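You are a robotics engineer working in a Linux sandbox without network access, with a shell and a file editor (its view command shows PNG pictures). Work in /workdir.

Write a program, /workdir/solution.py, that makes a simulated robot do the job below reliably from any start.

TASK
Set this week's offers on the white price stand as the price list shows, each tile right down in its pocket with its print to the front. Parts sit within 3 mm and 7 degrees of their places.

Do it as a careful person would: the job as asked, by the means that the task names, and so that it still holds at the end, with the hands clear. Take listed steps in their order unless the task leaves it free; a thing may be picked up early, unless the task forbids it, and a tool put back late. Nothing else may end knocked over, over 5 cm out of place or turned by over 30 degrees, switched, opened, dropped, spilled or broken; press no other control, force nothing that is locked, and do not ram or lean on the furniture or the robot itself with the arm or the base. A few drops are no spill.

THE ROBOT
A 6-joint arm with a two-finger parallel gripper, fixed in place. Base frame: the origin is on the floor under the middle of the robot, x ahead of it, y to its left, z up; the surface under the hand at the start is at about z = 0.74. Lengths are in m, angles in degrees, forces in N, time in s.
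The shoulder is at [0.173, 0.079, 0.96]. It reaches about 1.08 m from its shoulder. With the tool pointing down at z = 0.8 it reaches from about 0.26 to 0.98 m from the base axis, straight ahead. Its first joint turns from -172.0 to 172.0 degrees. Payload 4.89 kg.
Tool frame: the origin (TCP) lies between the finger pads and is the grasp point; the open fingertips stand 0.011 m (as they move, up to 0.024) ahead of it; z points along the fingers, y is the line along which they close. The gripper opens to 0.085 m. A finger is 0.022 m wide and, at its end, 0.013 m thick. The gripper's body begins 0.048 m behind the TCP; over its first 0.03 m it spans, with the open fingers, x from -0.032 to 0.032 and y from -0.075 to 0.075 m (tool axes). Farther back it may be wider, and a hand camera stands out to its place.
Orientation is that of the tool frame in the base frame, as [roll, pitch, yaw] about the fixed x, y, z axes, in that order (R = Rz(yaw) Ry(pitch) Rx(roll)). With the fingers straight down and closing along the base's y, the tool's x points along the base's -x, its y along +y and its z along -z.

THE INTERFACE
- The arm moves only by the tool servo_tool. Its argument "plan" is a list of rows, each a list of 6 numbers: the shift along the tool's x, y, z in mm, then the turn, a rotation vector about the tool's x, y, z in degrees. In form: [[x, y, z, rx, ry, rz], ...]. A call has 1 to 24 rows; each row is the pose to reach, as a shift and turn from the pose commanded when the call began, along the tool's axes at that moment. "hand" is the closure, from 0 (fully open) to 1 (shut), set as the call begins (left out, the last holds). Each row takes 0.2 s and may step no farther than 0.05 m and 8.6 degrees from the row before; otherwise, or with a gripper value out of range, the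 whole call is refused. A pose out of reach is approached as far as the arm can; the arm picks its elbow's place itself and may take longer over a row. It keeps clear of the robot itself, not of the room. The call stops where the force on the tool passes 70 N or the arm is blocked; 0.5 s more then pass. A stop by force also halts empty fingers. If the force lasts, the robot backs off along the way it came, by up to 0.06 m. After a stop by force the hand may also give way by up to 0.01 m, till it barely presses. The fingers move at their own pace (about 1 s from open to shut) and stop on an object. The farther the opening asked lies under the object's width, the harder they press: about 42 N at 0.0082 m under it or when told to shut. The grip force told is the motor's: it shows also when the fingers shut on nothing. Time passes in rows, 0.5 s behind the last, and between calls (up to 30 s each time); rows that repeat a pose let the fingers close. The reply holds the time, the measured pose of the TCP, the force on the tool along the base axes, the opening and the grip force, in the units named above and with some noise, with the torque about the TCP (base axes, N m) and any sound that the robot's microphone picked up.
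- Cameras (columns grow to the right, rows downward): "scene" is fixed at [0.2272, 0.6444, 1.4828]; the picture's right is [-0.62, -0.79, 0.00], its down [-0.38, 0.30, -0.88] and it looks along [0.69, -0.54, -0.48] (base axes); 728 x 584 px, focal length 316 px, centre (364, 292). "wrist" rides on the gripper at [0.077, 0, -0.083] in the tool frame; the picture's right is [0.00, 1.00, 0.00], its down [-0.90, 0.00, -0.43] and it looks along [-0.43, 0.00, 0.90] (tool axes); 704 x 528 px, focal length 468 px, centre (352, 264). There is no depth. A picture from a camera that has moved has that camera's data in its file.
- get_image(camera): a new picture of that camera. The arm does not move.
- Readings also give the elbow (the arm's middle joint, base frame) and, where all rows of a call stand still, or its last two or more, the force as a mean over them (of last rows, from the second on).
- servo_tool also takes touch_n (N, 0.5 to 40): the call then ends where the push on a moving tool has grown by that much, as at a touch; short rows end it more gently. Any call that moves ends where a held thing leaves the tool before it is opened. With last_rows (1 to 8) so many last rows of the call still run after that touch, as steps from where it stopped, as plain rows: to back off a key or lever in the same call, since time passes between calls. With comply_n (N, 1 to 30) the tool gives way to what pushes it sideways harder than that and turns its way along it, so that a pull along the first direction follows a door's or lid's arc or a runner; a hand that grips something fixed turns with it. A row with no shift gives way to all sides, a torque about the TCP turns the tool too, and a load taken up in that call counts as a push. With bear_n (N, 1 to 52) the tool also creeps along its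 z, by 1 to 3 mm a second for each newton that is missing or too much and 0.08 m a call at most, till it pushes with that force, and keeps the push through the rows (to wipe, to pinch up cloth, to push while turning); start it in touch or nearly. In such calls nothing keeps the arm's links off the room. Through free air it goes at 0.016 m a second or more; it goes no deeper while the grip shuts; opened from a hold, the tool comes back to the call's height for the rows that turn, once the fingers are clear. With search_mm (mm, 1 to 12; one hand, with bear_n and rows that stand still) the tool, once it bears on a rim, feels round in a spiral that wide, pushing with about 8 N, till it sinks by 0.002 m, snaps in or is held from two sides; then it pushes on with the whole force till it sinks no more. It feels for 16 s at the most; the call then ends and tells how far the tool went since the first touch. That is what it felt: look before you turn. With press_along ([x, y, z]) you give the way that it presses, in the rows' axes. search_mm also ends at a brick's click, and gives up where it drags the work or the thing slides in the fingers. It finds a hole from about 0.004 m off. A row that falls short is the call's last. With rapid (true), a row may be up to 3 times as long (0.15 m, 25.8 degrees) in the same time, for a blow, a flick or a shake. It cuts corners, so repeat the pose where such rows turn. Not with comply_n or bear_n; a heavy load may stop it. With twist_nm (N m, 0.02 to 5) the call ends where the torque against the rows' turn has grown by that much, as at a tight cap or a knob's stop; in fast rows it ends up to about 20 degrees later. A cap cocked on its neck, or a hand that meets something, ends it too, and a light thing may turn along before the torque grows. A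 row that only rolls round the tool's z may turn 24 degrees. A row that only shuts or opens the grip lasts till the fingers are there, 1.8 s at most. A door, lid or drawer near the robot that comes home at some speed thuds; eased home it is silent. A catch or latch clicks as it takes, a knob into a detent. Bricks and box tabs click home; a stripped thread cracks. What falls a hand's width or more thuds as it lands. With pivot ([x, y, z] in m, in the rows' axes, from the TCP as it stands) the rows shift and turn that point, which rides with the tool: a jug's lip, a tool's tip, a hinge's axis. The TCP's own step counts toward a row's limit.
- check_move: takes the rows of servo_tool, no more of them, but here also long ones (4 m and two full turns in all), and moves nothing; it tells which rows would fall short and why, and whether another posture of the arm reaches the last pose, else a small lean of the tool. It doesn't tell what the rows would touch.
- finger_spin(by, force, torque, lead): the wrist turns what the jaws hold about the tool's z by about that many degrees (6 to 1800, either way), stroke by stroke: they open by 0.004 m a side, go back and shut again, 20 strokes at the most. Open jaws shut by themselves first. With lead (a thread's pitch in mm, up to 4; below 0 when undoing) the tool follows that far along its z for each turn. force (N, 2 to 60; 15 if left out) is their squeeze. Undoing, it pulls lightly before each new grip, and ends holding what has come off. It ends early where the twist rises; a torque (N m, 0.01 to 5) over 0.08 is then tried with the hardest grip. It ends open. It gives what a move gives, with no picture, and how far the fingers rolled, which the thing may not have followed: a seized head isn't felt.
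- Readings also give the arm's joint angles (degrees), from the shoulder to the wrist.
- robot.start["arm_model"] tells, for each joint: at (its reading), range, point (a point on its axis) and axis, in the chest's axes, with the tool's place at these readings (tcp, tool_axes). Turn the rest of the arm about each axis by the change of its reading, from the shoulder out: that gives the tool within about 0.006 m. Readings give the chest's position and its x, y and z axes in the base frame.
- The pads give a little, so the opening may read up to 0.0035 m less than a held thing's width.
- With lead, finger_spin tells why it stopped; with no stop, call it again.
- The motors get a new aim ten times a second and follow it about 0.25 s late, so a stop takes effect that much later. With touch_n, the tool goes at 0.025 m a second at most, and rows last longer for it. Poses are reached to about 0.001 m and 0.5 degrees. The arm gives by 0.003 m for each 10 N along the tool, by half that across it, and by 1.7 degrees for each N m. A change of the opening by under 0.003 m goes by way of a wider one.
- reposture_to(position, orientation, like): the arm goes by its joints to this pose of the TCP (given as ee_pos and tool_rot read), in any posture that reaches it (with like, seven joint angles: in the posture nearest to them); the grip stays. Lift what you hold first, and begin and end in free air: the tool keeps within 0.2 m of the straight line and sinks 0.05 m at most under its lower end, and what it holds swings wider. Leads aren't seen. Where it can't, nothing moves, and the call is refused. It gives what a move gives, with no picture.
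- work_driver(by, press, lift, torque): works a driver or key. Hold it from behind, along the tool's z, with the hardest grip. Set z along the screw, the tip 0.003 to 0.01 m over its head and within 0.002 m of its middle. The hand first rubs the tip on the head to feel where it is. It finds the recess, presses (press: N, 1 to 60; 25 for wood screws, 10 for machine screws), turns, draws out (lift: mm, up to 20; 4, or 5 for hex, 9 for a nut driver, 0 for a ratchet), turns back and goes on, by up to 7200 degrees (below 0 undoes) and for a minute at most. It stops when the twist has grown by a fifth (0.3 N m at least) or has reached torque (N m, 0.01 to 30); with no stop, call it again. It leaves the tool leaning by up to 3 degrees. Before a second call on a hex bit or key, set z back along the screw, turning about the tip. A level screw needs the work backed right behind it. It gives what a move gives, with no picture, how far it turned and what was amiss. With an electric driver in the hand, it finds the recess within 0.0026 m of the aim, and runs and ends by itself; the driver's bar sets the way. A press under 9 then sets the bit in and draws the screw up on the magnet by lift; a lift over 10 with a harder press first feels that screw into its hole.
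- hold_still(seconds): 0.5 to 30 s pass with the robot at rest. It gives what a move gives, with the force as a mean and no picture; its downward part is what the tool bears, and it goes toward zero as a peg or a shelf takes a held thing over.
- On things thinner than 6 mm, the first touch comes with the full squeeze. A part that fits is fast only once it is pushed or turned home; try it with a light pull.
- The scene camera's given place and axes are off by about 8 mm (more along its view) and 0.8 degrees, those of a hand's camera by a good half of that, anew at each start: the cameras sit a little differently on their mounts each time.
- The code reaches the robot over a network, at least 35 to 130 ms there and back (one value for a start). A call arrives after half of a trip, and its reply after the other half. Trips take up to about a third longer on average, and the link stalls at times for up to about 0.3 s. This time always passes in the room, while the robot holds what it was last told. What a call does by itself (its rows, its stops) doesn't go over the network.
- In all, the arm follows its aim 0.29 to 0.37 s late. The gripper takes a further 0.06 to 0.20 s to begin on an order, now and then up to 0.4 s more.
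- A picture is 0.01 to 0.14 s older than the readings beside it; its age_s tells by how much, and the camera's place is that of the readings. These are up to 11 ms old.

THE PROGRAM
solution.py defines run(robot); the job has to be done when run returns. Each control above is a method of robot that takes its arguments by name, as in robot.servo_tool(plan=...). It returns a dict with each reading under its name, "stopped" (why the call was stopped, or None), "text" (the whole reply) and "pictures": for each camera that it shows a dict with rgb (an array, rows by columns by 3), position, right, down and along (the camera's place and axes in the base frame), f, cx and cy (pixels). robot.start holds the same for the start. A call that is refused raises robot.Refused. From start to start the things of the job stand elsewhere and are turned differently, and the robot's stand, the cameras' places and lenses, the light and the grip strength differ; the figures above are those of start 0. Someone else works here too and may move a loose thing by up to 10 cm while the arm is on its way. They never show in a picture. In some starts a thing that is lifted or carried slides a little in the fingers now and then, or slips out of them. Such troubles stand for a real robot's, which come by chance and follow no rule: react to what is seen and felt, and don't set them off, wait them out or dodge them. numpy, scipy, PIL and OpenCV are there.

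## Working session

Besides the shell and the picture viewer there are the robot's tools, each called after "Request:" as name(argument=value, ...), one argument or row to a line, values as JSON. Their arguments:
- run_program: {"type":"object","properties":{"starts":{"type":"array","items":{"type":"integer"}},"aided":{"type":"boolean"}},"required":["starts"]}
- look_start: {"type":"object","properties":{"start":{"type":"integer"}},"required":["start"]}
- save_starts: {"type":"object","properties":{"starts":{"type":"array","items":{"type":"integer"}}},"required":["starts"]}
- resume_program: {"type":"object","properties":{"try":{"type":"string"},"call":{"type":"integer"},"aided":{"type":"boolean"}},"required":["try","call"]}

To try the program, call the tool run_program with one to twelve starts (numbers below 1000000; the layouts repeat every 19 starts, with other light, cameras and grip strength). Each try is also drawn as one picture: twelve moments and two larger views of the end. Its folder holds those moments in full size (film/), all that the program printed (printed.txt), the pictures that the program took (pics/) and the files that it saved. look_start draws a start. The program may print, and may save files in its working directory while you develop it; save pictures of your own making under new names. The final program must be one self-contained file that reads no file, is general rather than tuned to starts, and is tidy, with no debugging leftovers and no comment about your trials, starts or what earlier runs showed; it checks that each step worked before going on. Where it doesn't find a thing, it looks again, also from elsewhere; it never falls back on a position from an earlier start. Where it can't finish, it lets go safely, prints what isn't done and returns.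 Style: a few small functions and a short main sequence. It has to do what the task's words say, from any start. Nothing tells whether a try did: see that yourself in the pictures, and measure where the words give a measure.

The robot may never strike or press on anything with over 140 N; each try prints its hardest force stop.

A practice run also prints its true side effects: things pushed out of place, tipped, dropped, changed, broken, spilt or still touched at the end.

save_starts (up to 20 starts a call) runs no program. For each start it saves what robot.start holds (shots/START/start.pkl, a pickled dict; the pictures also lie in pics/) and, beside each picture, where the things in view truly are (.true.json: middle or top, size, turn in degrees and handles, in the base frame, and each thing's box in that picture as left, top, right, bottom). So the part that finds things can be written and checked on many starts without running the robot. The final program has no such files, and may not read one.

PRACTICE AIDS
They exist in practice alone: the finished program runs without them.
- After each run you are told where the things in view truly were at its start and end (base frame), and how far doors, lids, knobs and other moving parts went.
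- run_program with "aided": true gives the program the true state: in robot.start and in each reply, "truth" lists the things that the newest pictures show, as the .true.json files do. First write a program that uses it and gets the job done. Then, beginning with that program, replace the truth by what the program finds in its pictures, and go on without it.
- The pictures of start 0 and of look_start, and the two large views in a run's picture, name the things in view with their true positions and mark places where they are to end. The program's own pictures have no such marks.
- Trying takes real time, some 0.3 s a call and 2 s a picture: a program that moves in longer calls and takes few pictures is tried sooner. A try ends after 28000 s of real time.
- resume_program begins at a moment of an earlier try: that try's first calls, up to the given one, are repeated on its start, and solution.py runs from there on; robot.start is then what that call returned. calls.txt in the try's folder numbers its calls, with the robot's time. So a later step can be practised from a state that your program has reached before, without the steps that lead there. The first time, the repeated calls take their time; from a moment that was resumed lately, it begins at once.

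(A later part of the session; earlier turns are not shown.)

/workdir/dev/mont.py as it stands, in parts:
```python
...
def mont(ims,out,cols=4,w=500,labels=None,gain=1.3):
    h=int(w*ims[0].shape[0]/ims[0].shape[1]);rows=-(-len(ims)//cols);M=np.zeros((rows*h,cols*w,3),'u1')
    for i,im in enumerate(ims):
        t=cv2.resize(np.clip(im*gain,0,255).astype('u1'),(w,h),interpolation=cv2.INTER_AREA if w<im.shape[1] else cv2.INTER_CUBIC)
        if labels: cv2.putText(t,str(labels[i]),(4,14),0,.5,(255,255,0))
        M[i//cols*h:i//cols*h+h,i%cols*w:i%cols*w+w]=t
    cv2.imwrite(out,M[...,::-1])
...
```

```bash
cd /workdir; for x in runs/012*; do echo; echo $x; grep -E "^[A-Z]|calib|^\[|^\{|^None" $x/out.txt | tr -s ' ' | sed 's/joint angles.*chest axes[^;]*//' | cut -c1-500; done
```

```text
runs/012_start1
calib [-2.5 -1.09 1.2 0.12 0.54 -0.03] [ 621.08 -166.19 739.98] -86.95 0.95
SLID number nine tile [ 0.43 0.07 -2.49 0. ]
SLID number eight tile [ 0.19 0.37 -2.97 1. ]
RIM number five tile [-0.38 -0.59 11.5 -0.5 0.3 0.21]
LOST? green tea nameplate up clock: 393.0; ee_pos: [0.697, 0.1285, 1.041]; tool_rot: [-179.6, 0.2, 92.2]; force: [1.5, 1.0, -0.9]; ft_torque: [0.02, 0.01, 0.03]; gripper_width: 0.0; grasp_force: 31.4; ; stopped in row 7: the held thing left the tool; the commanded pose is now the measured one
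{'name': 'green tea nameplate', 'centre': [0.688, 0.187, 0.833], 'size': [0.096, 0.008, 0.056], 'yaw': -90.0, 'tilt': 17, 'foot_top_z': [0.794, 0.871]}
[{'name': 'green tea nameplate', 'centre': [0.688, 0.187, 0.833], 'size': [0.096, 0.008, 0.056], 'yaw': -90.0, 'tilt': 17, 'foot_top_z': [0.794, 0.871]}]

runs/012_start10
calib [ 2.1 -0.91 5.85 0.29 0.02 0.29] [ 674.46 -271.3 740.33] -95.41 0.93
SLID number two tile [ 0.82 0.51 -4.93 0. ]
SLID number nine tile [ 0.36 0.33 -4.63 0. ]
SLID number three tile [-0.03 -0.22 -2.63 0. ]
SLID number five tile [ 0.16 0.34 -3.23 0. ]
RIM offer header [-0.51 0.32 10.64 0.2 -0. -0.08]
RIM mint water nameplate [ 0.18 0.26 12.97 0.3 0.2 -0.04]
RIM mint water nameplate [-0.34 0.2 12.9 0.1 0.4 -0.14]
RIM mint water nameplate [ 0.06 0.01 13.3 -0.1 0.1 -0.14]

runs/012_start3
calib [ 5.44 -0.68 -4.64 0.27 0.27 -0.14] [ 573.75 -274.83 739.44] -93.49 0.95

runs/012_start5
calib [-0.01 3.56 4.37 0.02 0.25 -0.02] [ 595.55 -164.74 739.61] -93.1 0.93

runs/012_start6
calib [ 1.2 1.37 -6.69 0.05 0.48 -0. ] [ 540.23 -175.86 739.81] -94.46 0.96
SLID number two tile [ 0.58 -0.23 -4.51 0. ]
RIM six cans nameplate [-0.24 -0.22 10.93 -0.2 0. -0.02]

runs/012_start7
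calib [ 1.86 1.67 -2.88 -0.13 0.25 0.58] [ 591.84 -113.34 740.2 ] -95.42 0.95

runs/012_start8
calib [ 2.36 -1.52 -4.17 -0. 0. -0.47] [ 583.54 -159.09 739.89] -93.07 0.95
SLID number one tile [ 0.08 0.5 -4.19 0. ]
SLID number three tile [-0.3 0.15 -2.78 0. ]
SLID number five tile [ 0.11 0.36 -4.89 0. ]

runs/012_start9
calib [ 1.35 3.66 -1.06 0.08 0.35 -0.07] [ 561.47 -222.22 739.99] -95.65 0.94
RIM mint water nameplate [-0.36 1.85 14. -0. -0. 0.35]
```

```bash
cd /workdir; ls; ls dev runs; cat dev/core.py
```

```text
dev
pics
runs
shots
solution.py
start0
summ.py
dev:
aided1.py
aided2.py
base.py
core.py
geo.py
mont.py
rect.py
say.py
t1.py
t2.py
t3.py

runs:
002_start4
003_start13
004_start0
005_start0
005_start1
005_start14
006_start0
007_start3
008_start0
008_start2
008_start4
009_start13
010_start0
011_start1
012_start1
012_start10
012_start3
012_start5
012_start6
012_start7
012_start8
012_start9
import pickle
import cv2
import numpy as np
from scipy.optimize import least_squares
from scipy.spatial.transform import Rotation

TABLE_Z = 740.0
TREAD, RISE, FIRST_RISE = 50.0, 42.0, 26.0
POCKET_BACK, POCKET_DEPTH, THICK = 14.0, 14.0, 8.0
DIGIT, PLATE, HEADER = (34.0, 56.0), (96.0, 56.0), (170.0, 66.0)
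TIP = 24.0


def frame(position=(0, 0, 0), turn=(0, 0, 0)):
    T = np.eye(4)
    T[:3, :3] = Rotation.from_rotvec(turn, degrees=True).as_matrix()
    T[:3, 3] = position
    return T


def apply(T, points):
    return np.asarray(points) @ T[:3, :3].T + T[:3, 3]


inv = np.linalg.inv


def offset(a, b):
    d = inv(a) @ b
    return np.r_[d[:3, 3], Rotation.from_matrix(d[:3, :3]).as_rotvec(degrees=True)]


def downward(position, heading, tilt=0):
    return frame(position, (0, 0, heading)) @ frame(turn=(180, 0, 0)) @ frame(turn=(0, -tilt, 0))


def rim(u0, u1, v0, v1, z):
    c = [(u0, v0, z), (u1, v0, z), (u1, v1, z), (u0, v1, z)]
    return [(c[i], c[(i + 1) % 4]) for i in range(4)]


def sample(edges, pitch=3.0):
    points, tangents = [], []
    for a, b in np.array(edges, float):
        length = np.linalg.norm(b - a)
        t = (b - a) / length
        s = np.linspace(2, length - 2, max(2, int(length / pitch)))
        points.append(a + s[:, None] * t)
        tangents.append(np.tile(t, (len(s), 1)))
    return np.vstack(points), np.vstack(tangents)


def hidden(eye, points, boxes):
    boxes = np.array(boxes, float)
    ray = points - eye + 1e-9
    t0, t1 = (boxes[:, None, 0] + 0.3 - eye) / ray, (boxes[:, None, 1] - 0.3 - eye) / ray
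    near, far = np.minimum(t0, t1).max(2), np.maximum(t0, t1).min(2)
    return ((near < far) & (near < 1) & (far > 0)).any(0)


class Rack:
    def __init__(self, name, half, steps, pockets, full):
        self.name, self.half, self.steps, self.pockets = name, half, steps, pockets
        self.filled = set(pockets) if full else set()
        self.pose = None

    def foot(self, pocket):
        row, u, _ = pocket
        return np.array([u, (row - self.steps / 2) * TREAD + POCKET_BACK, FIRST_RISE + row * RISE - POCKET_DEPTH])

    def shape(self):
        edges, boxes, w = [], [], self.half
        for row in range(self.steps):
            v, z, last = (row - self.steps / 2) * TREAD, FIRST_RISE + row * RISE, row == self.steps - 1
            boxes.append(((-w, v, 0), (w, v + TREAD, z)))
            edges += [e for i, e in enumerate(rim(-w, w, v, v + TREAD, z)) if i != 2 or last]
            edges += [((u, v, max(0, z - RISE)), (u, v, z)) for u in (-w, w)]
            if last:
                edges += [((u, v + TREAD, 0), (u, v + TREAD, z)) for u in (-w, w)]
            elif self.name == 'stand':
                boxes += [((57, v + 12, z), (67, v + 16, z + 14)), ((115, v + 12, z), (140, v + 16, z + 32))]
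        for pocket in self.pockets:
            (u, v, z), (width, height) = self.foot(pocket), pocket[2]
            u0, u1, v0, v1 = u - width / 2, u + width / 2, v - THICK / 2, v + THICK / 2
            if pocket in self.filled:
                boxes.append(((u0, v0, z), (u1, v1, z + height)))
                top = rim(u0, u1, v0, v1, z + height)
                edges += top + [(a, (*a[:2], z + POCKET_DEPTH)) for a, _ in top]
            elif self.name == 'stand':
                edges += rim(u0 - 1.1, u1 + 1.1, v0 - 1.1, v1 + 1.1, z + POCKET_DEPTH)
        return (*sample(edges), boxes)


def make_racks():
    stand = [(3, 0, HEADER), (0, -8.5, DIGIT)] + [(row, u, size) for row in range(3) for u, size in ((-86.5, PLATE), (33.5, DIGIT), (89.5, DIGIT))]
    digits = [(row, u, DIGIT) for row in range(2) for u in range(-90, 91, 45)]
    names = [(2, 0, HEADER)] + [(row, u, PLATE) for row in range(2) for u in (-55, 55)]
    return Rack('stand', 143.5, 4, stand, False), Rack('digit holder', 116, 2, digits, True), Rack('name holder', 114, 3, names, True)


def camera_frame(picture):
    T = np.eye(4)
    T[:3, :3] = Rotation.from_matrix(np.column_stack([picture[k] for k in ('right', 'down', 'along')])).as_matrix()
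    T[:3, 3] = np.array(picture['position']) * 1000
    return T


class Shot:
    def __init__(self, picture, tool, mount, opening):
        self.rgb = picture['rgb']
        self.smooth = cv2.GaussianBlur(self.rgb.astype('f4'), (0, 0), 0.6)
        self.f, self.centre = picture['f'], np.array([picture['cx'], picture['cy']]) - 0.5
        self.tool, self.mount = tool, mount
        w = opening / 2
        tip = TIP - 13 * (opening / 85) ** 2
        fingers = [((-13, w - 2, -60), (13, w + 19, tip + 3)), ((-18, w - 2, -60), (18, w + 38, tip - 33)), ((-22, w - 2, -70), (22, 78, tip - 48))]
        self.blocks = fingers + [((a[0], -b[1], a[2]), (b[0], -a[1], b[2])) for a, b in fingers]

    @property
    def camera(self):
        return self.tool @ self.mount

    def project(self, points, camera=None):
        q = apply(inv(self.camera if camera is None else camera), points)
        return q[..., :2] / np.maximum(q[..., 2:], 1) * self.f + self.centre

    def sees(self, points):
        q = self.project(points)
        inside = (q > 6).all(1) & (q < np.array(self.rgb.shape[1::-1]) - 7).all(1)
        return inside & ~hidden(self.mount[:3, 3], apply(inv(self.tool), points), self.blocks)

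    def edges(self, pose, shape, radius):
        points, tangents, boxes = shape
        world = apply(pose, points)
        keep = self.sees(world) & ~hidden(apply(inv(pose), self.camera[:3, 3]), points, boxes)
        points, q = points[keep], self.project(world[keep])
        if not keep.any():
            return points, q, q, 0
        t = self.project(apply(pose, points + tangents[keep])) - q
        t /= np.linalg.norm(t, axis=1, keepdims=True) + 1e-9
        n = t[:, ::-1] * [1, -1]
        s = np.arange(-radius - 1.5, radius + 1.6, 0.5)
        profile = 0
        for along in (-1.5, -0.5, 0.5, 1.5):
            at = (q[:, None] + n[:, None] * s[:, None] + t[:, None] * along).astype('f4')
            profile = profile + cv2.remap(self.smooth, at, None, cv2.INTER_CUBIC, borderMode=cv2.BORDER_REPLICATE) / 4
        slope, s = np.linalg.norm(profile[:, 2:] - profile[:, :-2], axis=2), s[2:-2]
        a, b, c = slope[:, :-2], slope[:, 1:-1], slope[:, 2:]
        peaks = np.sqrt(b) * ((b > a) & (b >= c) & (b > 3)) * np.exp(-0.5 * (s / radius) ** 2)
        best = np.arange(len(q)), peaks.argmax(1)
        d = s[best[1]] + 0.25 * (a - c)[best] / np.minimum((a - 2 * b + c)[best], -1e-6)
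        found = peaks[best] > 0
        return points[found], (q + n * d[:, None])[found], n[found], len(q)


def fit(views, shape, start, radii):
    """views(x) -> [(shot, camera, pose)]"""
    x = np.array(start, float)
    for radius in radii:
        matches = []
        for shot, mount, pose in views(x):
            shot.mount = mount
            matches.append(shot.edges(pose, shape, radius))

        def misses(x):
            return np.concatenate([((shot.project(apply(pose, p), shot.tool @ mount) - q) * n).sum(1)
                                   for (shot, mount, pose), (p, q, n, _) in zip(views(x), matches)])
        if len(misses(x)) < 20:
            return x, 0.0
        x = least_squares(misses, x, loss='cauchy', f_scale=radius / 5, max_nfev=12, diff_step=None).x
    return x, (abs(misses(x)) < 0.8).sum() / sum(m[3] for m in matches)


def refine(rack, shot, guess, radii=(12, 7, 4, 2, 2)):
    def pose(x):
        return guess @ frame((x[0], x[1], 0), (0, 0, x[2]))
    x, quality = fit(lambda x: [(shot, shot.mount, pose(x))], rack.shape(), np.zeros(3), radii)
    return pose(x), quality


def calibrate(stand, shots):
    mount, guess = shots[0].mount, stand.pose

    def views(x):
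        return [(shot, mount @ frame(x[:3], x[3:6]), guess @ frame(x[6:9], (0, 0, x[9]))) for shot in shots]
    x, quality = fit(views, stand.shape(), np.zeros(10), (14, 10, 6, 4, 2, 2))
    return (*views(x)[0][1:], quality)


class Arm:
    def __init__(self, robot):
        self.robot, self.state = robot, robot.start
        self.given_mount = inv(self.pose) @ camera_frame(robot.start['pictures']['wrist'])
        self.mount = self.given_mount
        self.log = []
        self.aim = self.pose

    @property
    def pose(self):
        T = frame(np.array(self.state['ee_pos']) * 1000)
        T[:3, :3] = Rotation.from_euler('xyz', self.state['tool_rot'], degrees=True).as_matrix()
        return T

    @property
    def opening(self):
        return self.state['gripper_width'] * 1000

    def move(self, goal, step=35, **options):
        while True:
            d = offset(self.aim, goal)
            n = int(max(np.linalg.norm(d[:3]) / step, np.linalg.norm(d[3:]) / 8)) + 1
            rows = [d * k / n for k in range(1, n + 1)][:23]
            self.state = self.robot.servo_tool(plan=[row.tolist() for row in rows + rows[-1:]], **options)
            done = rows[-1]
            if self.state['stopped']:
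                done = done * np.clip(offset(self.aim, self.pose) @ done / (done @ done + 1e-9), 0, 1)
            self.aim = self.aim @ frame(done[:3], done[3:])
            error = offset(self.aim, self.pose)
            if np.linalg.norm(error[:3]) > 8 or np.linalg.norm(error[3:]) > 2:
                self.aim = self.pose
            if n <= 23 or self.state['stopped']:
                return not self.state['stopped']

    def ease(self, goal, **options):
        """Come down slowly to the goal in free air, taking out the arm's steady offset."""
        self.move(frame((0, 0, 12)) @ goal)
        for height, gain in ((5, 0.4), (0, 0.4)):
            if not self.move(frame((0, 0, height)) @ goal, step=2.5, touch_n=3):
                return False
            self.aim[:3, 3] += gain * (self.pose - self.aim)[:3, 3]
        return True

    def grip(self, opening):
        self.state = self.robot.servo_tool(plan=[[0] * 6] * 2, hand=1 - opening / 85)

    def shot(self, tag=''):
        r = self.robot.get_image(camera='wrist')
        picture = r['pictures']['wrist']
        self.truth = {t['name']: t for t in r.get('truth', [])}
        self.log.append(dict(tag=tag, picture=picture, state={k: v for k, v in self.state.items() if k not in ('pictures', 'truth')}, mount=self.mount, given=self.given_mount, truth=self.truth))
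        return Shot(picture, camera_frame(picture) @ inv(self.given_mount), self.mount, self.opening)

    def look_at(self, target, distance, heading, tilt=0, tag=''):
        goal = downward((0, 0, 0), heading, tilt)
        goal[:3, 3] = target - apply(goal @ self.mount, (0, 0, distance))
        self.move(goal)
        return self.shot(tag)


def yaw(pose):
    return np.degrees(np.arctan2(pose[1, 0], pose[0, 0]))
```

```bash
cd /workdir; cat dev/say.py dev/aided2.py dev/mont.py; cat dev/t1.py; nproc; free -g
```

```text
OUT = []
def say(*a):
    OUT.append(' '.join(str(np.round(x, 2)) if isinstance(x, (np.ndarray, float)) else str(x) for x in a))
def run(robot):
    np.set_printoptions(suppress=True, linewidth=200)
    try: main(robot)
    finally: open('out.txt', 'w').write('\n'.join(OUT))
def tile_shape(size, lo=0):
    w, h = size; top = rim(-w / 2, w / 2, -4, 4, h)
    return (*sample(top + [(a, (*a[:2], lo)) for a, _ in top] + (rim(-w / 2, w / 2, -4, 4, 0) if lo == 0 else []), 1.5), [((-w / 2, -4, 0), (w / 2, 4, h))])
def true_pose(arm, rack):
    ref = {'stand': [('price stand', None)], 'digit holder': [(f'number {n} tile', (1 - i // 5, -90 + 45 * (i % 5), DIGIT)) for i, n in enumerate('nine one eight four six seven three zero five two'.split()) if n in ('six', 'seven', 'zero', 'five')],
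           'name holder': [('offer header', (2, 0, HEADER)), ('jasmine tea nameplate', (0, 55, PLATE))]}[rack.name]
    if rack.name in arm.truth: ref = [(rack.name, None)]
    for n, p in ref:
        if n in arm.truth:
            t = arm.truth[n]; T = frame((t['centre'][0] * 1000, t['centre'][1] * 1000, 740), (0, 0, t['yaw']))
            return T if p is None else T @ frame(-rack.foot(p) * [1, 1, 0])
def locate(arm, rack, tag):
    s = arm.shot(tag); T = true_pose(arm, rack)
    if T is not None and np.linalg.norm(offset(rack.pose, T)[:2]) > 5:
        say('MOVED', rack.name, offset(rack.pose, T), tag); T[2, 3] = rack.pose[2, 3]; rack.pose = T
    p, q = refine(rack, s, rack.pose, (5, 3, 2)); d = offset(rack.pose, p)[[0, 1, 5]]; rack.pose = p
    arm.log[-1].update(rack=rack.name, pose=p, filled=set(rack.filled))
    return s, d, q
def high(T):
    T = T.copy(); T[2, 3] = 1050; return T
def in_hand(arm, name, hold, size):
    t = arm.truth.get(name)
    arm.log[-1].update(hold=hold, size=size, name=name)
    if t is None: return None
    return np.r_[apply(inv(arm.pose @ hold), np.array(t['centre']) * 1000) - [0, 0, size[1] / 2], t['tilt']]
def main(robot):
    arm = Arm(robot)
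    stand, digits, names = racks = make_racks()
    arm.move(downward((450, arm.pose[1, 3], 1130), 180))
    for y in (-550, -220, 110):
        arm.move(downward((530, y, 1135), 180, -10)); arm.shot('survey')
        for r in racks:
            if r.pose is None: r.pose = true_pose(arm, r)
    c = apply(stand.pose, (0, 0, 90)); f = (yaw(stand.pose) - 90) % 360
    shots = [arm.look_at(c, d, h, t, 'calib') for d, h, t in ((330, 180, 15), (330, 230, 0), (300, 160, -20), (330, 110, 0), (330, 50, 0))]
    arm.mount, stand.pose, q = calibrate(stand, shots)
    say('calib', offset(arm.given_mount, arm.mount), stand.pose[:3, 3], yaw(stand.pose), q)
    arm.look_at(np.array([900, -400, 950]), 560, 180, 30, 'list')
    for r in (digits, names):
        r.pose[2, 3] = stand.pose[2, 3]
        arm.move(high(downward(r.pose[:3, 3], 180)))
        arm.look_at(apply(r.pose, (0, 0, 70)), 310, (yaw(r.pose) - 90) % 360, 20, 'front')
    D = {n: (1 - i // 5, -90 + 45 * (i % 5), DIGIT) for i, n in enumerate('nine one eight four six seven three zero five two'.split())}
    jobs = [(f'number {n} tile', digits, D[n], (row, u, DIGIT), 22) for n, row, u in (('one', 0, -8.5), ('two', 0, 33.5), ('nine', 0, 89.5), ('three', 1, 33.5), ('eight', 1, 89.5), ('four', 2, 33.5), ('five', 2, 89.5))]
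    jobs += [('offer header', names, (2, 0, HEADER), (3, 0, HEADER), 22), ('six cans nameplate', names, (1, -55, PLATE), (0, -86.5, PLATE), 22), ('mint water nameplate', names, (0, -55, PLATE), (1, -86.5, PLATE), 22), ('green tea nameplate', names, (1, 55, PLATE), (2, -86.5, PLATE), 22)]
    for name, rack, pocket, to, depth in jobs:
        size = pocket[2]; hold = inv(downward((-20 * (size != DIGIT), 0, size[1] - depth + TIP), 180))
        def at(r, p, up=0): return r.pose @ frame(r.foot(p) + [0, 0, up]) @ inv(hold)
        arm.move(high(at(rack, pocket)), hand=1 - (12.5 if 'two' in name else 18) / 85)
        s, d, q = locate(arm, rack, 'pick'); o = ['pick', d, q]
        if abs(d).max() > 3 or np.linalg.norm(offset(arm.pose, at(rack, pocket))[:2]) > 8:
            arm.move(high(at(rack, pocket))); s, d, q = locate(arm, rack, 'pick')
        arm.ease(at(rack, pocket, depth + 3)); arm.move(at(rack, pocket), step=3, touch_n=3)
        if arm.state['stopped']: say('TOUCH', name, offset(at(rack, pocket), arm.pose))
        arm.grip(0); h = inv(arm.pose) @ rack.pose @ frame(rack.foot(pocket)); h[1, 3] = 0; h[:3, :3] = hold[:3, :3]
        o += ['e', offset(at(rack, pocket), arm.pose)[:3], arm.state['grasp_force']]
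        arm.move(at(rack, pocket, 20), step=7); rack.filled.remove(pocket)
        def lost(stage):
            if arm.opening < 5 or arm.state['stopped']:
                say('LOST?', name, stage, arm.state['text'].replace('\n', '; ')); arm.state = robot.hold_still(seconds=1)
                arm.move(high(arm.pose)); arm.shot('lost'); say(arm.truth.get(name))
                arm.log[-1]['scene'] = r = robot.get_image(camera='scene'); say([t for t in r['truth'] if t['name'] == name])
                return arm.opening < 5
        if lost('lift'): continue
        arm.move(high(arm.aim))
        if lost('up'): continue
        arm.shot('held'); in_hand(arm, name, h, size)
        hold = h
        arm.move(high(at(stand, to)))
        if lost('carry'): continue
        s, d, q = locate(arm, stand, 'over'); o += ['over', d, q, in_hand(arm, name, hold, size)]
        arm.move(at(stand, to, 62))
        if lost('down'): continue
        s, d, q = locate(arm, stand, 'near'); ih = in_hand(arm, name, hold, size); o += ['near', d, q, ih]
        if ih is None or abs(ih).max() > 2.2: say('SLID', name, ih)
        for k in range(3):
            arm.ease(at(stand, to, 17))
            arm.move(at(stand, to, -1), step=2.5, touch_n=8)
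            e = offset(stand.pose @ frame(stand.foot(to)), arm.pose @ hold); o += ['ins', e[:3], np.array(arm.state['force']), bool(arm.state['stopped'])]
            if e[2] < 8: break
            say('RIM', name, e)
        arm.grip(13); stand.filled.add(to)
        arm.move(at(stand, to, 25), step=5); arm.move(high(arm.aim)); s, d, q = locate(arm, stand, 'after')
        t = arm.truth.get(name)
        if t: o += ['true', apply(inv(stand.pose), np.array(t['centre']) * 1000) - stand.foot(to) - [0, 0, size[1] / 2], t['tilt']]
        say(name, *o)
    pickle.dump(arm.log, open('log.pkl', 'wb'))
import pickle,sys,numpy as np,cv2
def mont(ims,out,cols=4,w=500,labels=None,gain=1.3):
    h=int(w*ims[0].shape[0]/ims[0].shape[1]);rows=-(-len(ims)//cols);M=np.zeros((rows*h,cols*w,3),'u1')
    for i,im in enumerate(ims):
        t=cv2.resize(np.clip(im*gain,0,255).astype('u1'),(w,h),interpolation=cv2.INTER_AREA if w<im.shape[1] else cv2.INTER_CUBIC)
        if labels: cv2.putText(t,str(labels[i]),(4,14),0,.5,(255,255,0))
        M[i//cols*h:i//cols*h+h,i%cols*w:i%cols*w+w]=t
    cv2.imwrite(out,M[...,::-1])
if __name__=='__main__':
    L=pickle.load(open(sys.argv[1]+'/log.pkl','rb'));I=[int(a) for a in sys.argv[2].split(',')]
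    mont([L[i]['picture']['rgb'] for i in I],'pics/a.png',int(sys.argv[3]),int(sys.argv[4]),[f"{i} {L[i]['tag']}" for i in I])
import sys; sys.path.insert(0,'dev')
from core import *
np.set_printoptions(precision=2,suppress=True,linewidth=160)
def tile_shape(size,lo=0):
    w,h=size;top=rim(-w/2,w/2,-4,4,h)
    return (*sample(top+[(a,(*a[:2],lo)) for a,_ in top],2),[((-w/2,-4,0),(w/2,4,h))])
stand,digits,names=make_racks()
for run in ('008_start0','008_start2','008_start4'):
  L=pickle.load(open(f'runs/{run}/log.pkl','rb'))
  for i,r in enumerate(L):
    if r['tag']!='pick': continue
    s=Shot(r['picture'],camera_frame(r['picture'])@inv(r['given']),r['mount'],r['state']['gripper_width']*1000)
    rack,p,n=(names,(2,0,HEADER),'offer header') if r['rack']=='name holder' else (digits,(1,90,DIGIT),'number six tile')
    g=r['pose']@frame(rack.foot(p))
    o=[fit(lambda x:[(s,s.mount,g@frame((x[0],0,0),(x[1],0,0)))],tile_shape(p[2],14),[0,a],(4,2,2)) for a in (-10,-7,-4,0,4)]
    x,q=max(o,key=lambda a:a[1])
    print(run,i,n,x,round(q,2),r['truth'].get(n,{}).get('tilt'),r['state']['gripper_width'])
2
               total        used        free      shared  buff/cache   available
Mem:               3           0           3           0           0           3
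Swap:              0           0           0
```

```bash
cd /workdir; cat runs/012_start10/out.txt | cut -c1-330; echo; cat runs/012_start1/out.txt | cut -c1-400; python3 -c "
import pickle
L=pickle.load(open('runs/012_start10/log.pkl','rb'))
print([(i,r['tag'],r.get('name','')[:8]) for i,r in enumerate(L)][50:])"
```

```text
calib [ 2.1  -0.91  5.85  0.29  0.02  0.29] [ 674.46 -271.3   740.33] -95.41 0.93
number one tile pick [-1.03 -0.21  0.39] 0.9 e [-0.2   0.16  0.63] 37.8 over [ 0.11  0.08 -0.03] 0.87 [ 1.03 -0.25 -0.23  0.  ] near [-0.31 -0.03  0.07] 0.65 [ 1.09  0.07 -0.03  0.  ] ins [0.31 0.05 0.3 ] [0.3 0.2 4.2] False true [ 1.61  0.56 -0.33] 0
SLID number two tile [ 0.82  0.51 -4.93  0.  ]
number two tile pick [-0.11 -0.35 -0.  ] 0.87 e [-0.12 -0.32  0.33] 37.8 over [ 0.02 -0.13  0.02] 0.92 [ 0.73  0.4  -4.23  0.  ] near [ 0.59 -0.12 -0.02] 0.76 [ 0.82  0.51 -4.93  0.  ] ins [ 0.35 -0.18  4.2 ] [0.4 0.2 1.2] True true [ 1.8  -0.2  -0.33] 0
SLID number nine tile [ 0.36  0.33 -4.63  0.  ]
number nine tile pick [ 0.7   0.54 -0.  ] 0.9 e [-0.09 -0.41  0.63] 37.9 over [-0.13 -0.41  0.22] 0.91 [ 0.23 -0.25 -0.33  0.  ] near [0.78 0.3  0.  ] 0.73 [ 0.36  0.33 -4.63  0.  ] ins [0.01 0.   4.  ] [ 0.2 -0.2  0.6] True true [ 0.91  0.01 -0.33] 0
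SLID number three tile [-0.03 -0.22 -2.63  0.  ]
number three tile pick [-0.23  0.07 -0.  ] 0.92 e [-0.21  0.28  0.63] 37.9 over [ 0.42 -0.09  0.09] 0.85 [ 0.24 -0.35 -2.23  0.  ] near [ 0.56  0.22 -0.  ] 0.71 [-0.03 -0.22 -2.63  0.  ] ins [-0.1 -0.4  2.4] [1.8 1.  0.7] True true [ 0.82 -0.02 -0.33] 0
number eight tile pick [-0.26 -0.59  0.02] 0.88 e [ 0.03 -0.37 -0.17] 37.8 over [ 0.23 -0.3   0.03] 0.85 [-0.23 -0.09 -0.23  0.  ] near [0.27 0.21 0.09] 0.67 [-0.04  0.07  0.17  0.  ] ins [ 0.28 -0.7   0.  ] [ 0.1 -0.7  3. ] False true [-0.1  -0.56 -0.33] 0
number four tile pick [-0.78 -0.1   0.1 ] 0.84 e [0.48 0.48 0.43] 37.9 over [0.5  0.46 0.03] 0.81 [ 1.23 -0.1  -0.12  0.  ] near [ 0.13  0.13 -0.12] 0.68 [ 0.98 -0.12 -0.52  0.  ] ins [-0.44 -0.31  0.1 ] [-0.2  1.1  0.8] False true [ 0.78  0.17 -0.33] 0
SLID number five tile [ 0.16  0.34 -3.23  0.  ]
number five tile pick [-0.06 -0.28 -0.08] 0.88 e [-0.09  0.72  0.73] 37.8 over [ 0.22 -0.45  0.05] 0.81 [ 0.6  -0.12 -2.72  0.  ] near [ 0.4   0.49 -0.16] 0.62 [ 0.16  0.34 -3.23  0.  ] ins [-0.3   0.47  2.9 ] [-0.2  0.4  0.3] True true [ 0.72  0.58 -0.33] 0
RIM offer header [-0.51  0.32 10.64  0.2  -0.   -0.08]
offer header pick [-0.54  0.2   0.52] 0.88 e [ 0.04  0.13 -0.27] 37.1 over [ 0.28  0.34 -0.1 ] 0.77 [-0.17  0.28 -0.2   0.  ] near [0.18 0.05 0.01] 0.81 [ 0.18 -0.29  0.    0.  ] ins [-0.51  0.32 10.64] [ 0.1  2.  -2.1] True ins [-0.52  0.23  0.  ] [-0.2  0.   0.4] False true [-0.29 -0.15 -0.33] 0
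six cans nameplate pick [0.17 0.   0.01] 0.95 e [-0.07  0.18  0.33] 37.9 over [-0.85  0.07 -0.15] 0.68 [-0.02  0.31 -0.06  0.  ] near [-0.    0.57  0.12] 0.59 [ 0.18  0.32 -0.26  0.  ] ins [-0.02 -0.3   0.  ] [-0.7 -0.4  3. ] False true [ 0.75 -0.11 -0.33] 0
RIM mint water nameplate [ 0.18  0.26 12.97  0.3   0.2  -0.04]
RIM mint water nameplate [-0.34  0.2  12.9   0.1   0.4  -0.14]
RIM mint water nameplate [ 0.06  0.01 13.3  -0.1   0.1  -0.14]
mint water nameplate pick [-0.47  0.34  0.01] 0.95 e [0.26 0.43 0.83] 37.8 over [ 0.36  0.07 -0.01] 0.71 [ 0.08  0.4  -0.1   0.  ] near [-0.02  0.43  0.  ] 0.76 [ 0.45 -0.27 -0.69  0.  ] ins [ 0.18  0.26 12.97] [0.3 0.5 0.3] True ins [-0.34  0.2  12.9 ] [-0.3  0.4  0.8] True ins [ 0.06  0.01 13.3 ] [ 0.  -0.5  1.6] True true [-2
green tea nameplate pick [-0.24 -0.58  0.02] 0.97 e [ 0.28 -0.38 -0.17] 37.3 over [ 0.51 -0.13 -0.01] 0.73 [ 1.06 -0.07  0.04  0.  ] near [-0.09  0.35  0.03] 0.61 [ 0.55  0.08 -0.16  0.  ] ins [-0.1   0.05 -0.4 ] [-1.1 -0.1  1.3] False true [ 0.8   0.51 -0.33] 0

calib [-2.5  -1.09  1.2   0.12  0.54 -0.03] [ 621.08 -166.19  739.98] -86.95 0.95
number one tile pick [-0.44  1.04 -0.61] 0.94 e [-0.18 -0.62 -0.72] 38.3 over [0.09 0.11 0.  ] 0.89 [ 0.45  0.49 -0.18  0.  ] near [ 0.29 -0.05  0.02] 0.66 [ 0.23  0.04 -0.28  0.  ] ins [ 0.23 -0.15 -0.2 ] [-1.6  0.9  2.1] False true [0.73 0.19 0.02] 0
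number two tile pick [0.21 0.26 0.06] 0.93 e [ 1.32 -0.24  0.28] 38.8 over [-0.13  0.15  0.01] 0.92 [0.24 0.07 0.12 0.  ] near [ 0.62  0.37 -0.06] 0.82 [-0.26 -0.   -0.28  0.  ] ins [-0.51 -0.33 -0.2 ] [-1.1 -0.3  2.4] False true [-0.31 -0.57  0.02] 0
SLID number nine tile [ 0.43  0.07 -2.49  0.  ]
number nine tile pick [ 0.09 -0.4  -0.08] 0.94 e [ 0.71  0.48 -0.22] 38.5 over [-0.17 -0.02 -0.  ] 0.93 [ 0.36 -0.29 -2.69  0.  ] near [ 0.8   0.34 -0.15] 0.82 [ 0.43  0.07 -2.49  0.  ] ins [ 0.49 -0.67  2.31] [ 0.6 -0.2  0.4] True true [ 1.01 -0.56  0.02] 0
number three tile pick [-0.28  0.27 -0.06] 0.91 e [-1.12 -0.36 -1.32] 38.6 over [-0.18 -0.4  -0.01] 0.86 [ 0.04 -0.24  0.22  0.  ] near [0.83 0.17 0.15] 0.74 [ 0.28 -0.26  0.42  0.  ] ins [-0.31 -0.38 -0.2 ] [0.  0.8 0.2] False true [ 0.78 -0.15  0.02] 0
SLID number eight tile [ 0.19  0.37 -2.97  1.  ]
number eight tile pick [-0.21 -0.03  0.06] 0.9 e [-1.02  0.76 -0.02] 38.8 over [0.15 0.05 0.  ] 0.78 [ 1.01 -0.36 -3.78  1.  ] near [ 0.36  0.32 -0.1 ] 0.73 [ 0.19  0.37 -2.97  1.  ] ins [-0.1  -0.64  3.7 ] [-0.2  0.   0.7] True true [ 0.46 -0.43  0.02] 0
number four tile pick [ 0.04  0.16 -0.  ] 0.88 e [1.11 0.48 0.88] 39.0 over [-0.07  0.04 -0.05] 0.84 [ 0.18  0.08 -0.28  1.  ] near [ 0.28 -0.06  0.03] 0.72 [ 0.36 -0.23 -0.29  1.  ] ins [ 0.04 -0.18 -0.1 ] [-1.4  0.7  3. ] False true [ 0.24 -0.19  0.02] 0
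RIM number five tile [-0.38 -0.59 11.5  -0.5   0.3   0.21]
number five tile pick [-0.45  0.11 -0.03] 0.92 e [ 0.13  0.47 -1.42] 39.0 over [ 0.1   0.16 -0.02] 0.84 [0.99 0.37 0.23 1.  ] near [ 0.19  0.4  -0.17] 0.75 [ 0.65 -0.31  0.62  1.  ] ins [-0.38 -0.59 11.5 ] [-0.3  2.9 -1. ] True ins [-0.35 -0.38  0.5 ] [-2.7  1.4  0.2] False true [ 0.43 -0.7   0.02] 0
offer header pick [-0.48  0.47 -0.18] 0.92 e [ 0.64 -0.1   0.38] 38.8 over [ 0.16 -0.49  0.05] 0.81 [ 0.43 -0.38  0.14  1.  ] near [ 0.15 -0.05  0.05] 0.78 [-0.26 -0.24 -0.05  1.  ] ins [-0.45 -0.39  0.44] [-3.  -1.1  0.1] False true [-0.42 -0.04  0.02] 0
six cans nameplate pick [ 0.48 -0.24  0.  ] 0.96 e [ 0.48 -1.15 -0.12] 38.5 over [ 0.6   0.05 -0.05] 0.72 [-0.84  0.33  0.23  0.  ] near [ 0.07  0.04 -0.04] 0.68 [ 0.06  0.28 -0.47  0.  ] ins [ 0.59 -0.38  0.03] [-0.7  0.5  2.1] False true [ 0.27 -0.67  0.02] 0
mint water nameplate pick [ 0.02  0.19 -0.  ] 0.97 e [-1.45 -0.13 -0.52] 38.6 over [-0.04 -0.01 -0.01] 0.76 [-0.25  0.04  0.12  1.  ] near [ 0.17 -0.11 -0.09] 0.72 [-0.04  0.08  0.32  1.  ] ins [-0.19 -0.57  0.14] [-2.4  0.4  0.2] False true [ 0.   -0.54  0.02] 0
LOST? green tea nameplate up clock: 393.0; ee_pos: [0.697, 0.1285, 1.041]; tool_rot: [-179.6, 0.2, 92.2]; force: [1.5, 1.0, -0.9]; ft_torque: [0.02, 0.01, 0.03]; gripper_width: 0.0; grasp_force: 31.4; joint angles: [-0.4, 21.0, 0.0, 79.7, 100.3, 90.2, 87.4]; elbow: [0.2125, 0.0067, 1.3585]; joints allow a turn about the tool's z of: [80.0, -260.0]; chest position: [0.0001, -0.0, 0.96]; chest axes:
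{'name': 'green tea nameplate', 'centre': [0.688, 0.187, 0.833], 'size': [0.096, 0.008, 0.056], 'yaw': -90.0, 'tilt': 17, 'foot_top_z': [0.794, 0.871]}
[{'name': 'green tea nameplate', 'centre': [0.688, 0.187, 0.833], 'size': [0.096, 0.008, 0.056], 'yaw': -90.0, 'tilt': 17, 'foot_top_z': [0.794, 0.871]}]
[(50, 'over', 'offer he'), (51, 'near', 'offer he'), (52, 'after', ''), (53, 'pick', ''), (54, 'held', 'six cans'), (55, 'over', 'six cans'), (56, 'near', 'six cans'), (57, 'after', ''), (58, 'pick', ''), (59, 'held', 'mint wat'), (60, 'over', 'mint wat'), (61, 'near', 'mint wat'), (62, 'after', ''), (63, 'pick', ''), (64, 'held', 'green te'), (65, 'over', 'green te'), (66, 'near', 'green te'), (67, 'after', '')]
```

```bash
cd /workdir; grep "^mint" runs/012_start10/out.txt | cut -c300-; python3 dev/mont.py runs/012_start10 59,60,61,62 2 704
```

```text
 [ 0.  -0.5  1.6] True true [-2.07  0.79  6.67] 9
```

View /workdir/pics/a.png

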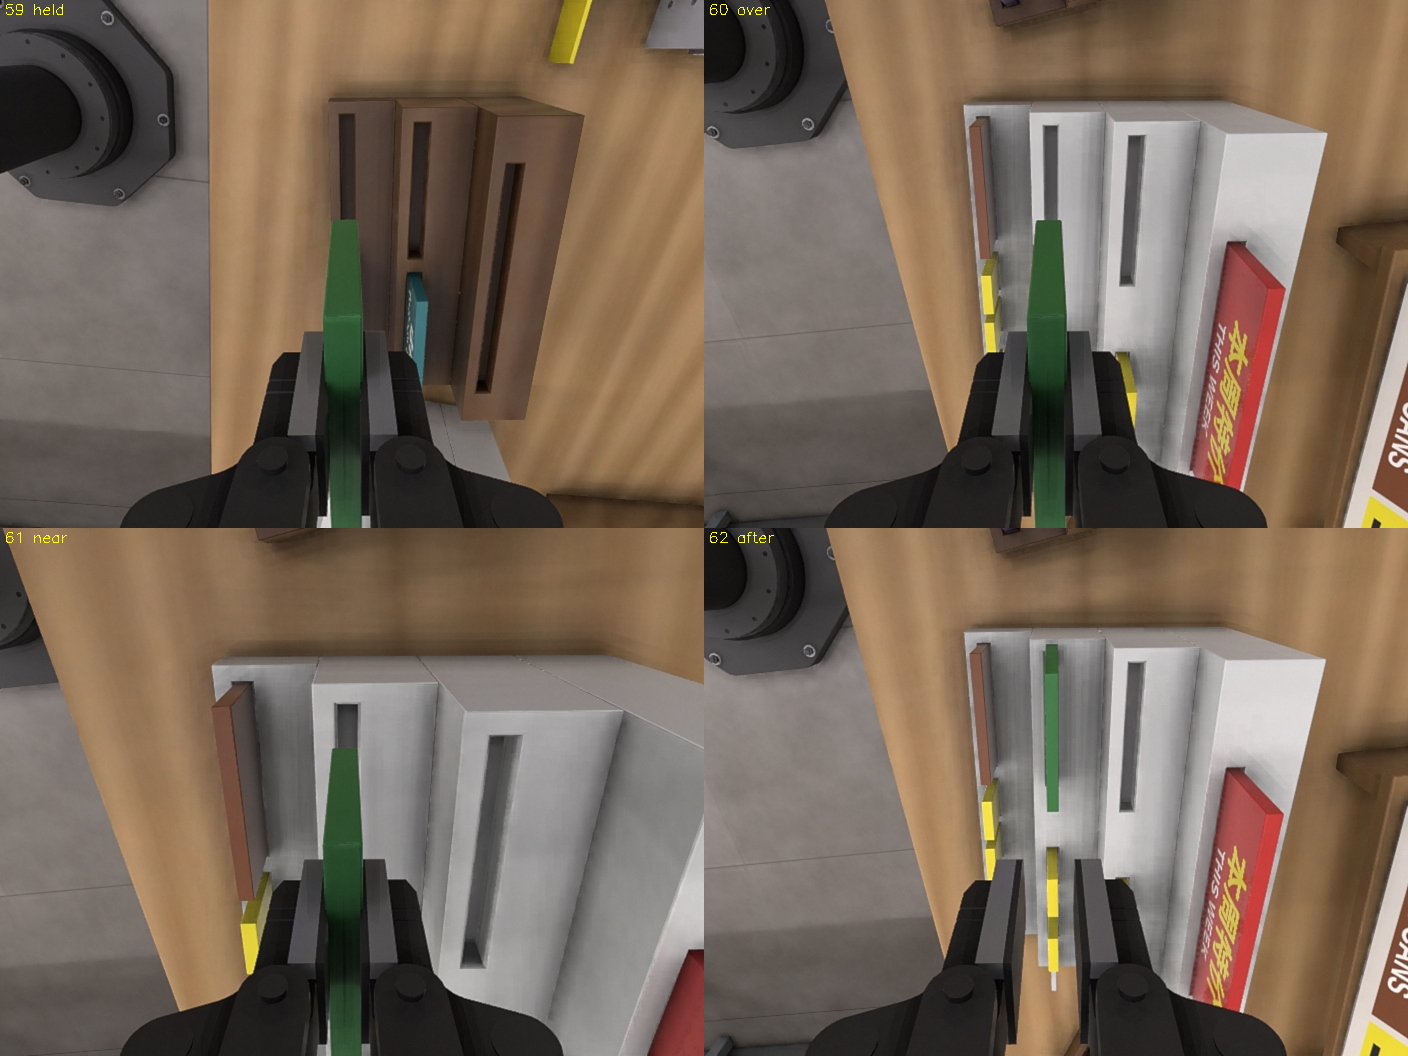

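```bash
cd /workdir; python3 - <<'E'
import pickle,sys
sys.path.insert(0,'dev')
from mont import mont
ims=[];lab=[]
for run in ('012_start1','012_start8'):
    L=pickle.load(open(f'runs/{run}/log.pkl','rb'))
    for i in (0,1,2,8,9,10): ims.append(L[i]['picture']['rgb']);lab.append(L[i]['tag'])
mont(ims,'pics/a.png',3,500,lab)
E
```

```text
(no output)
```

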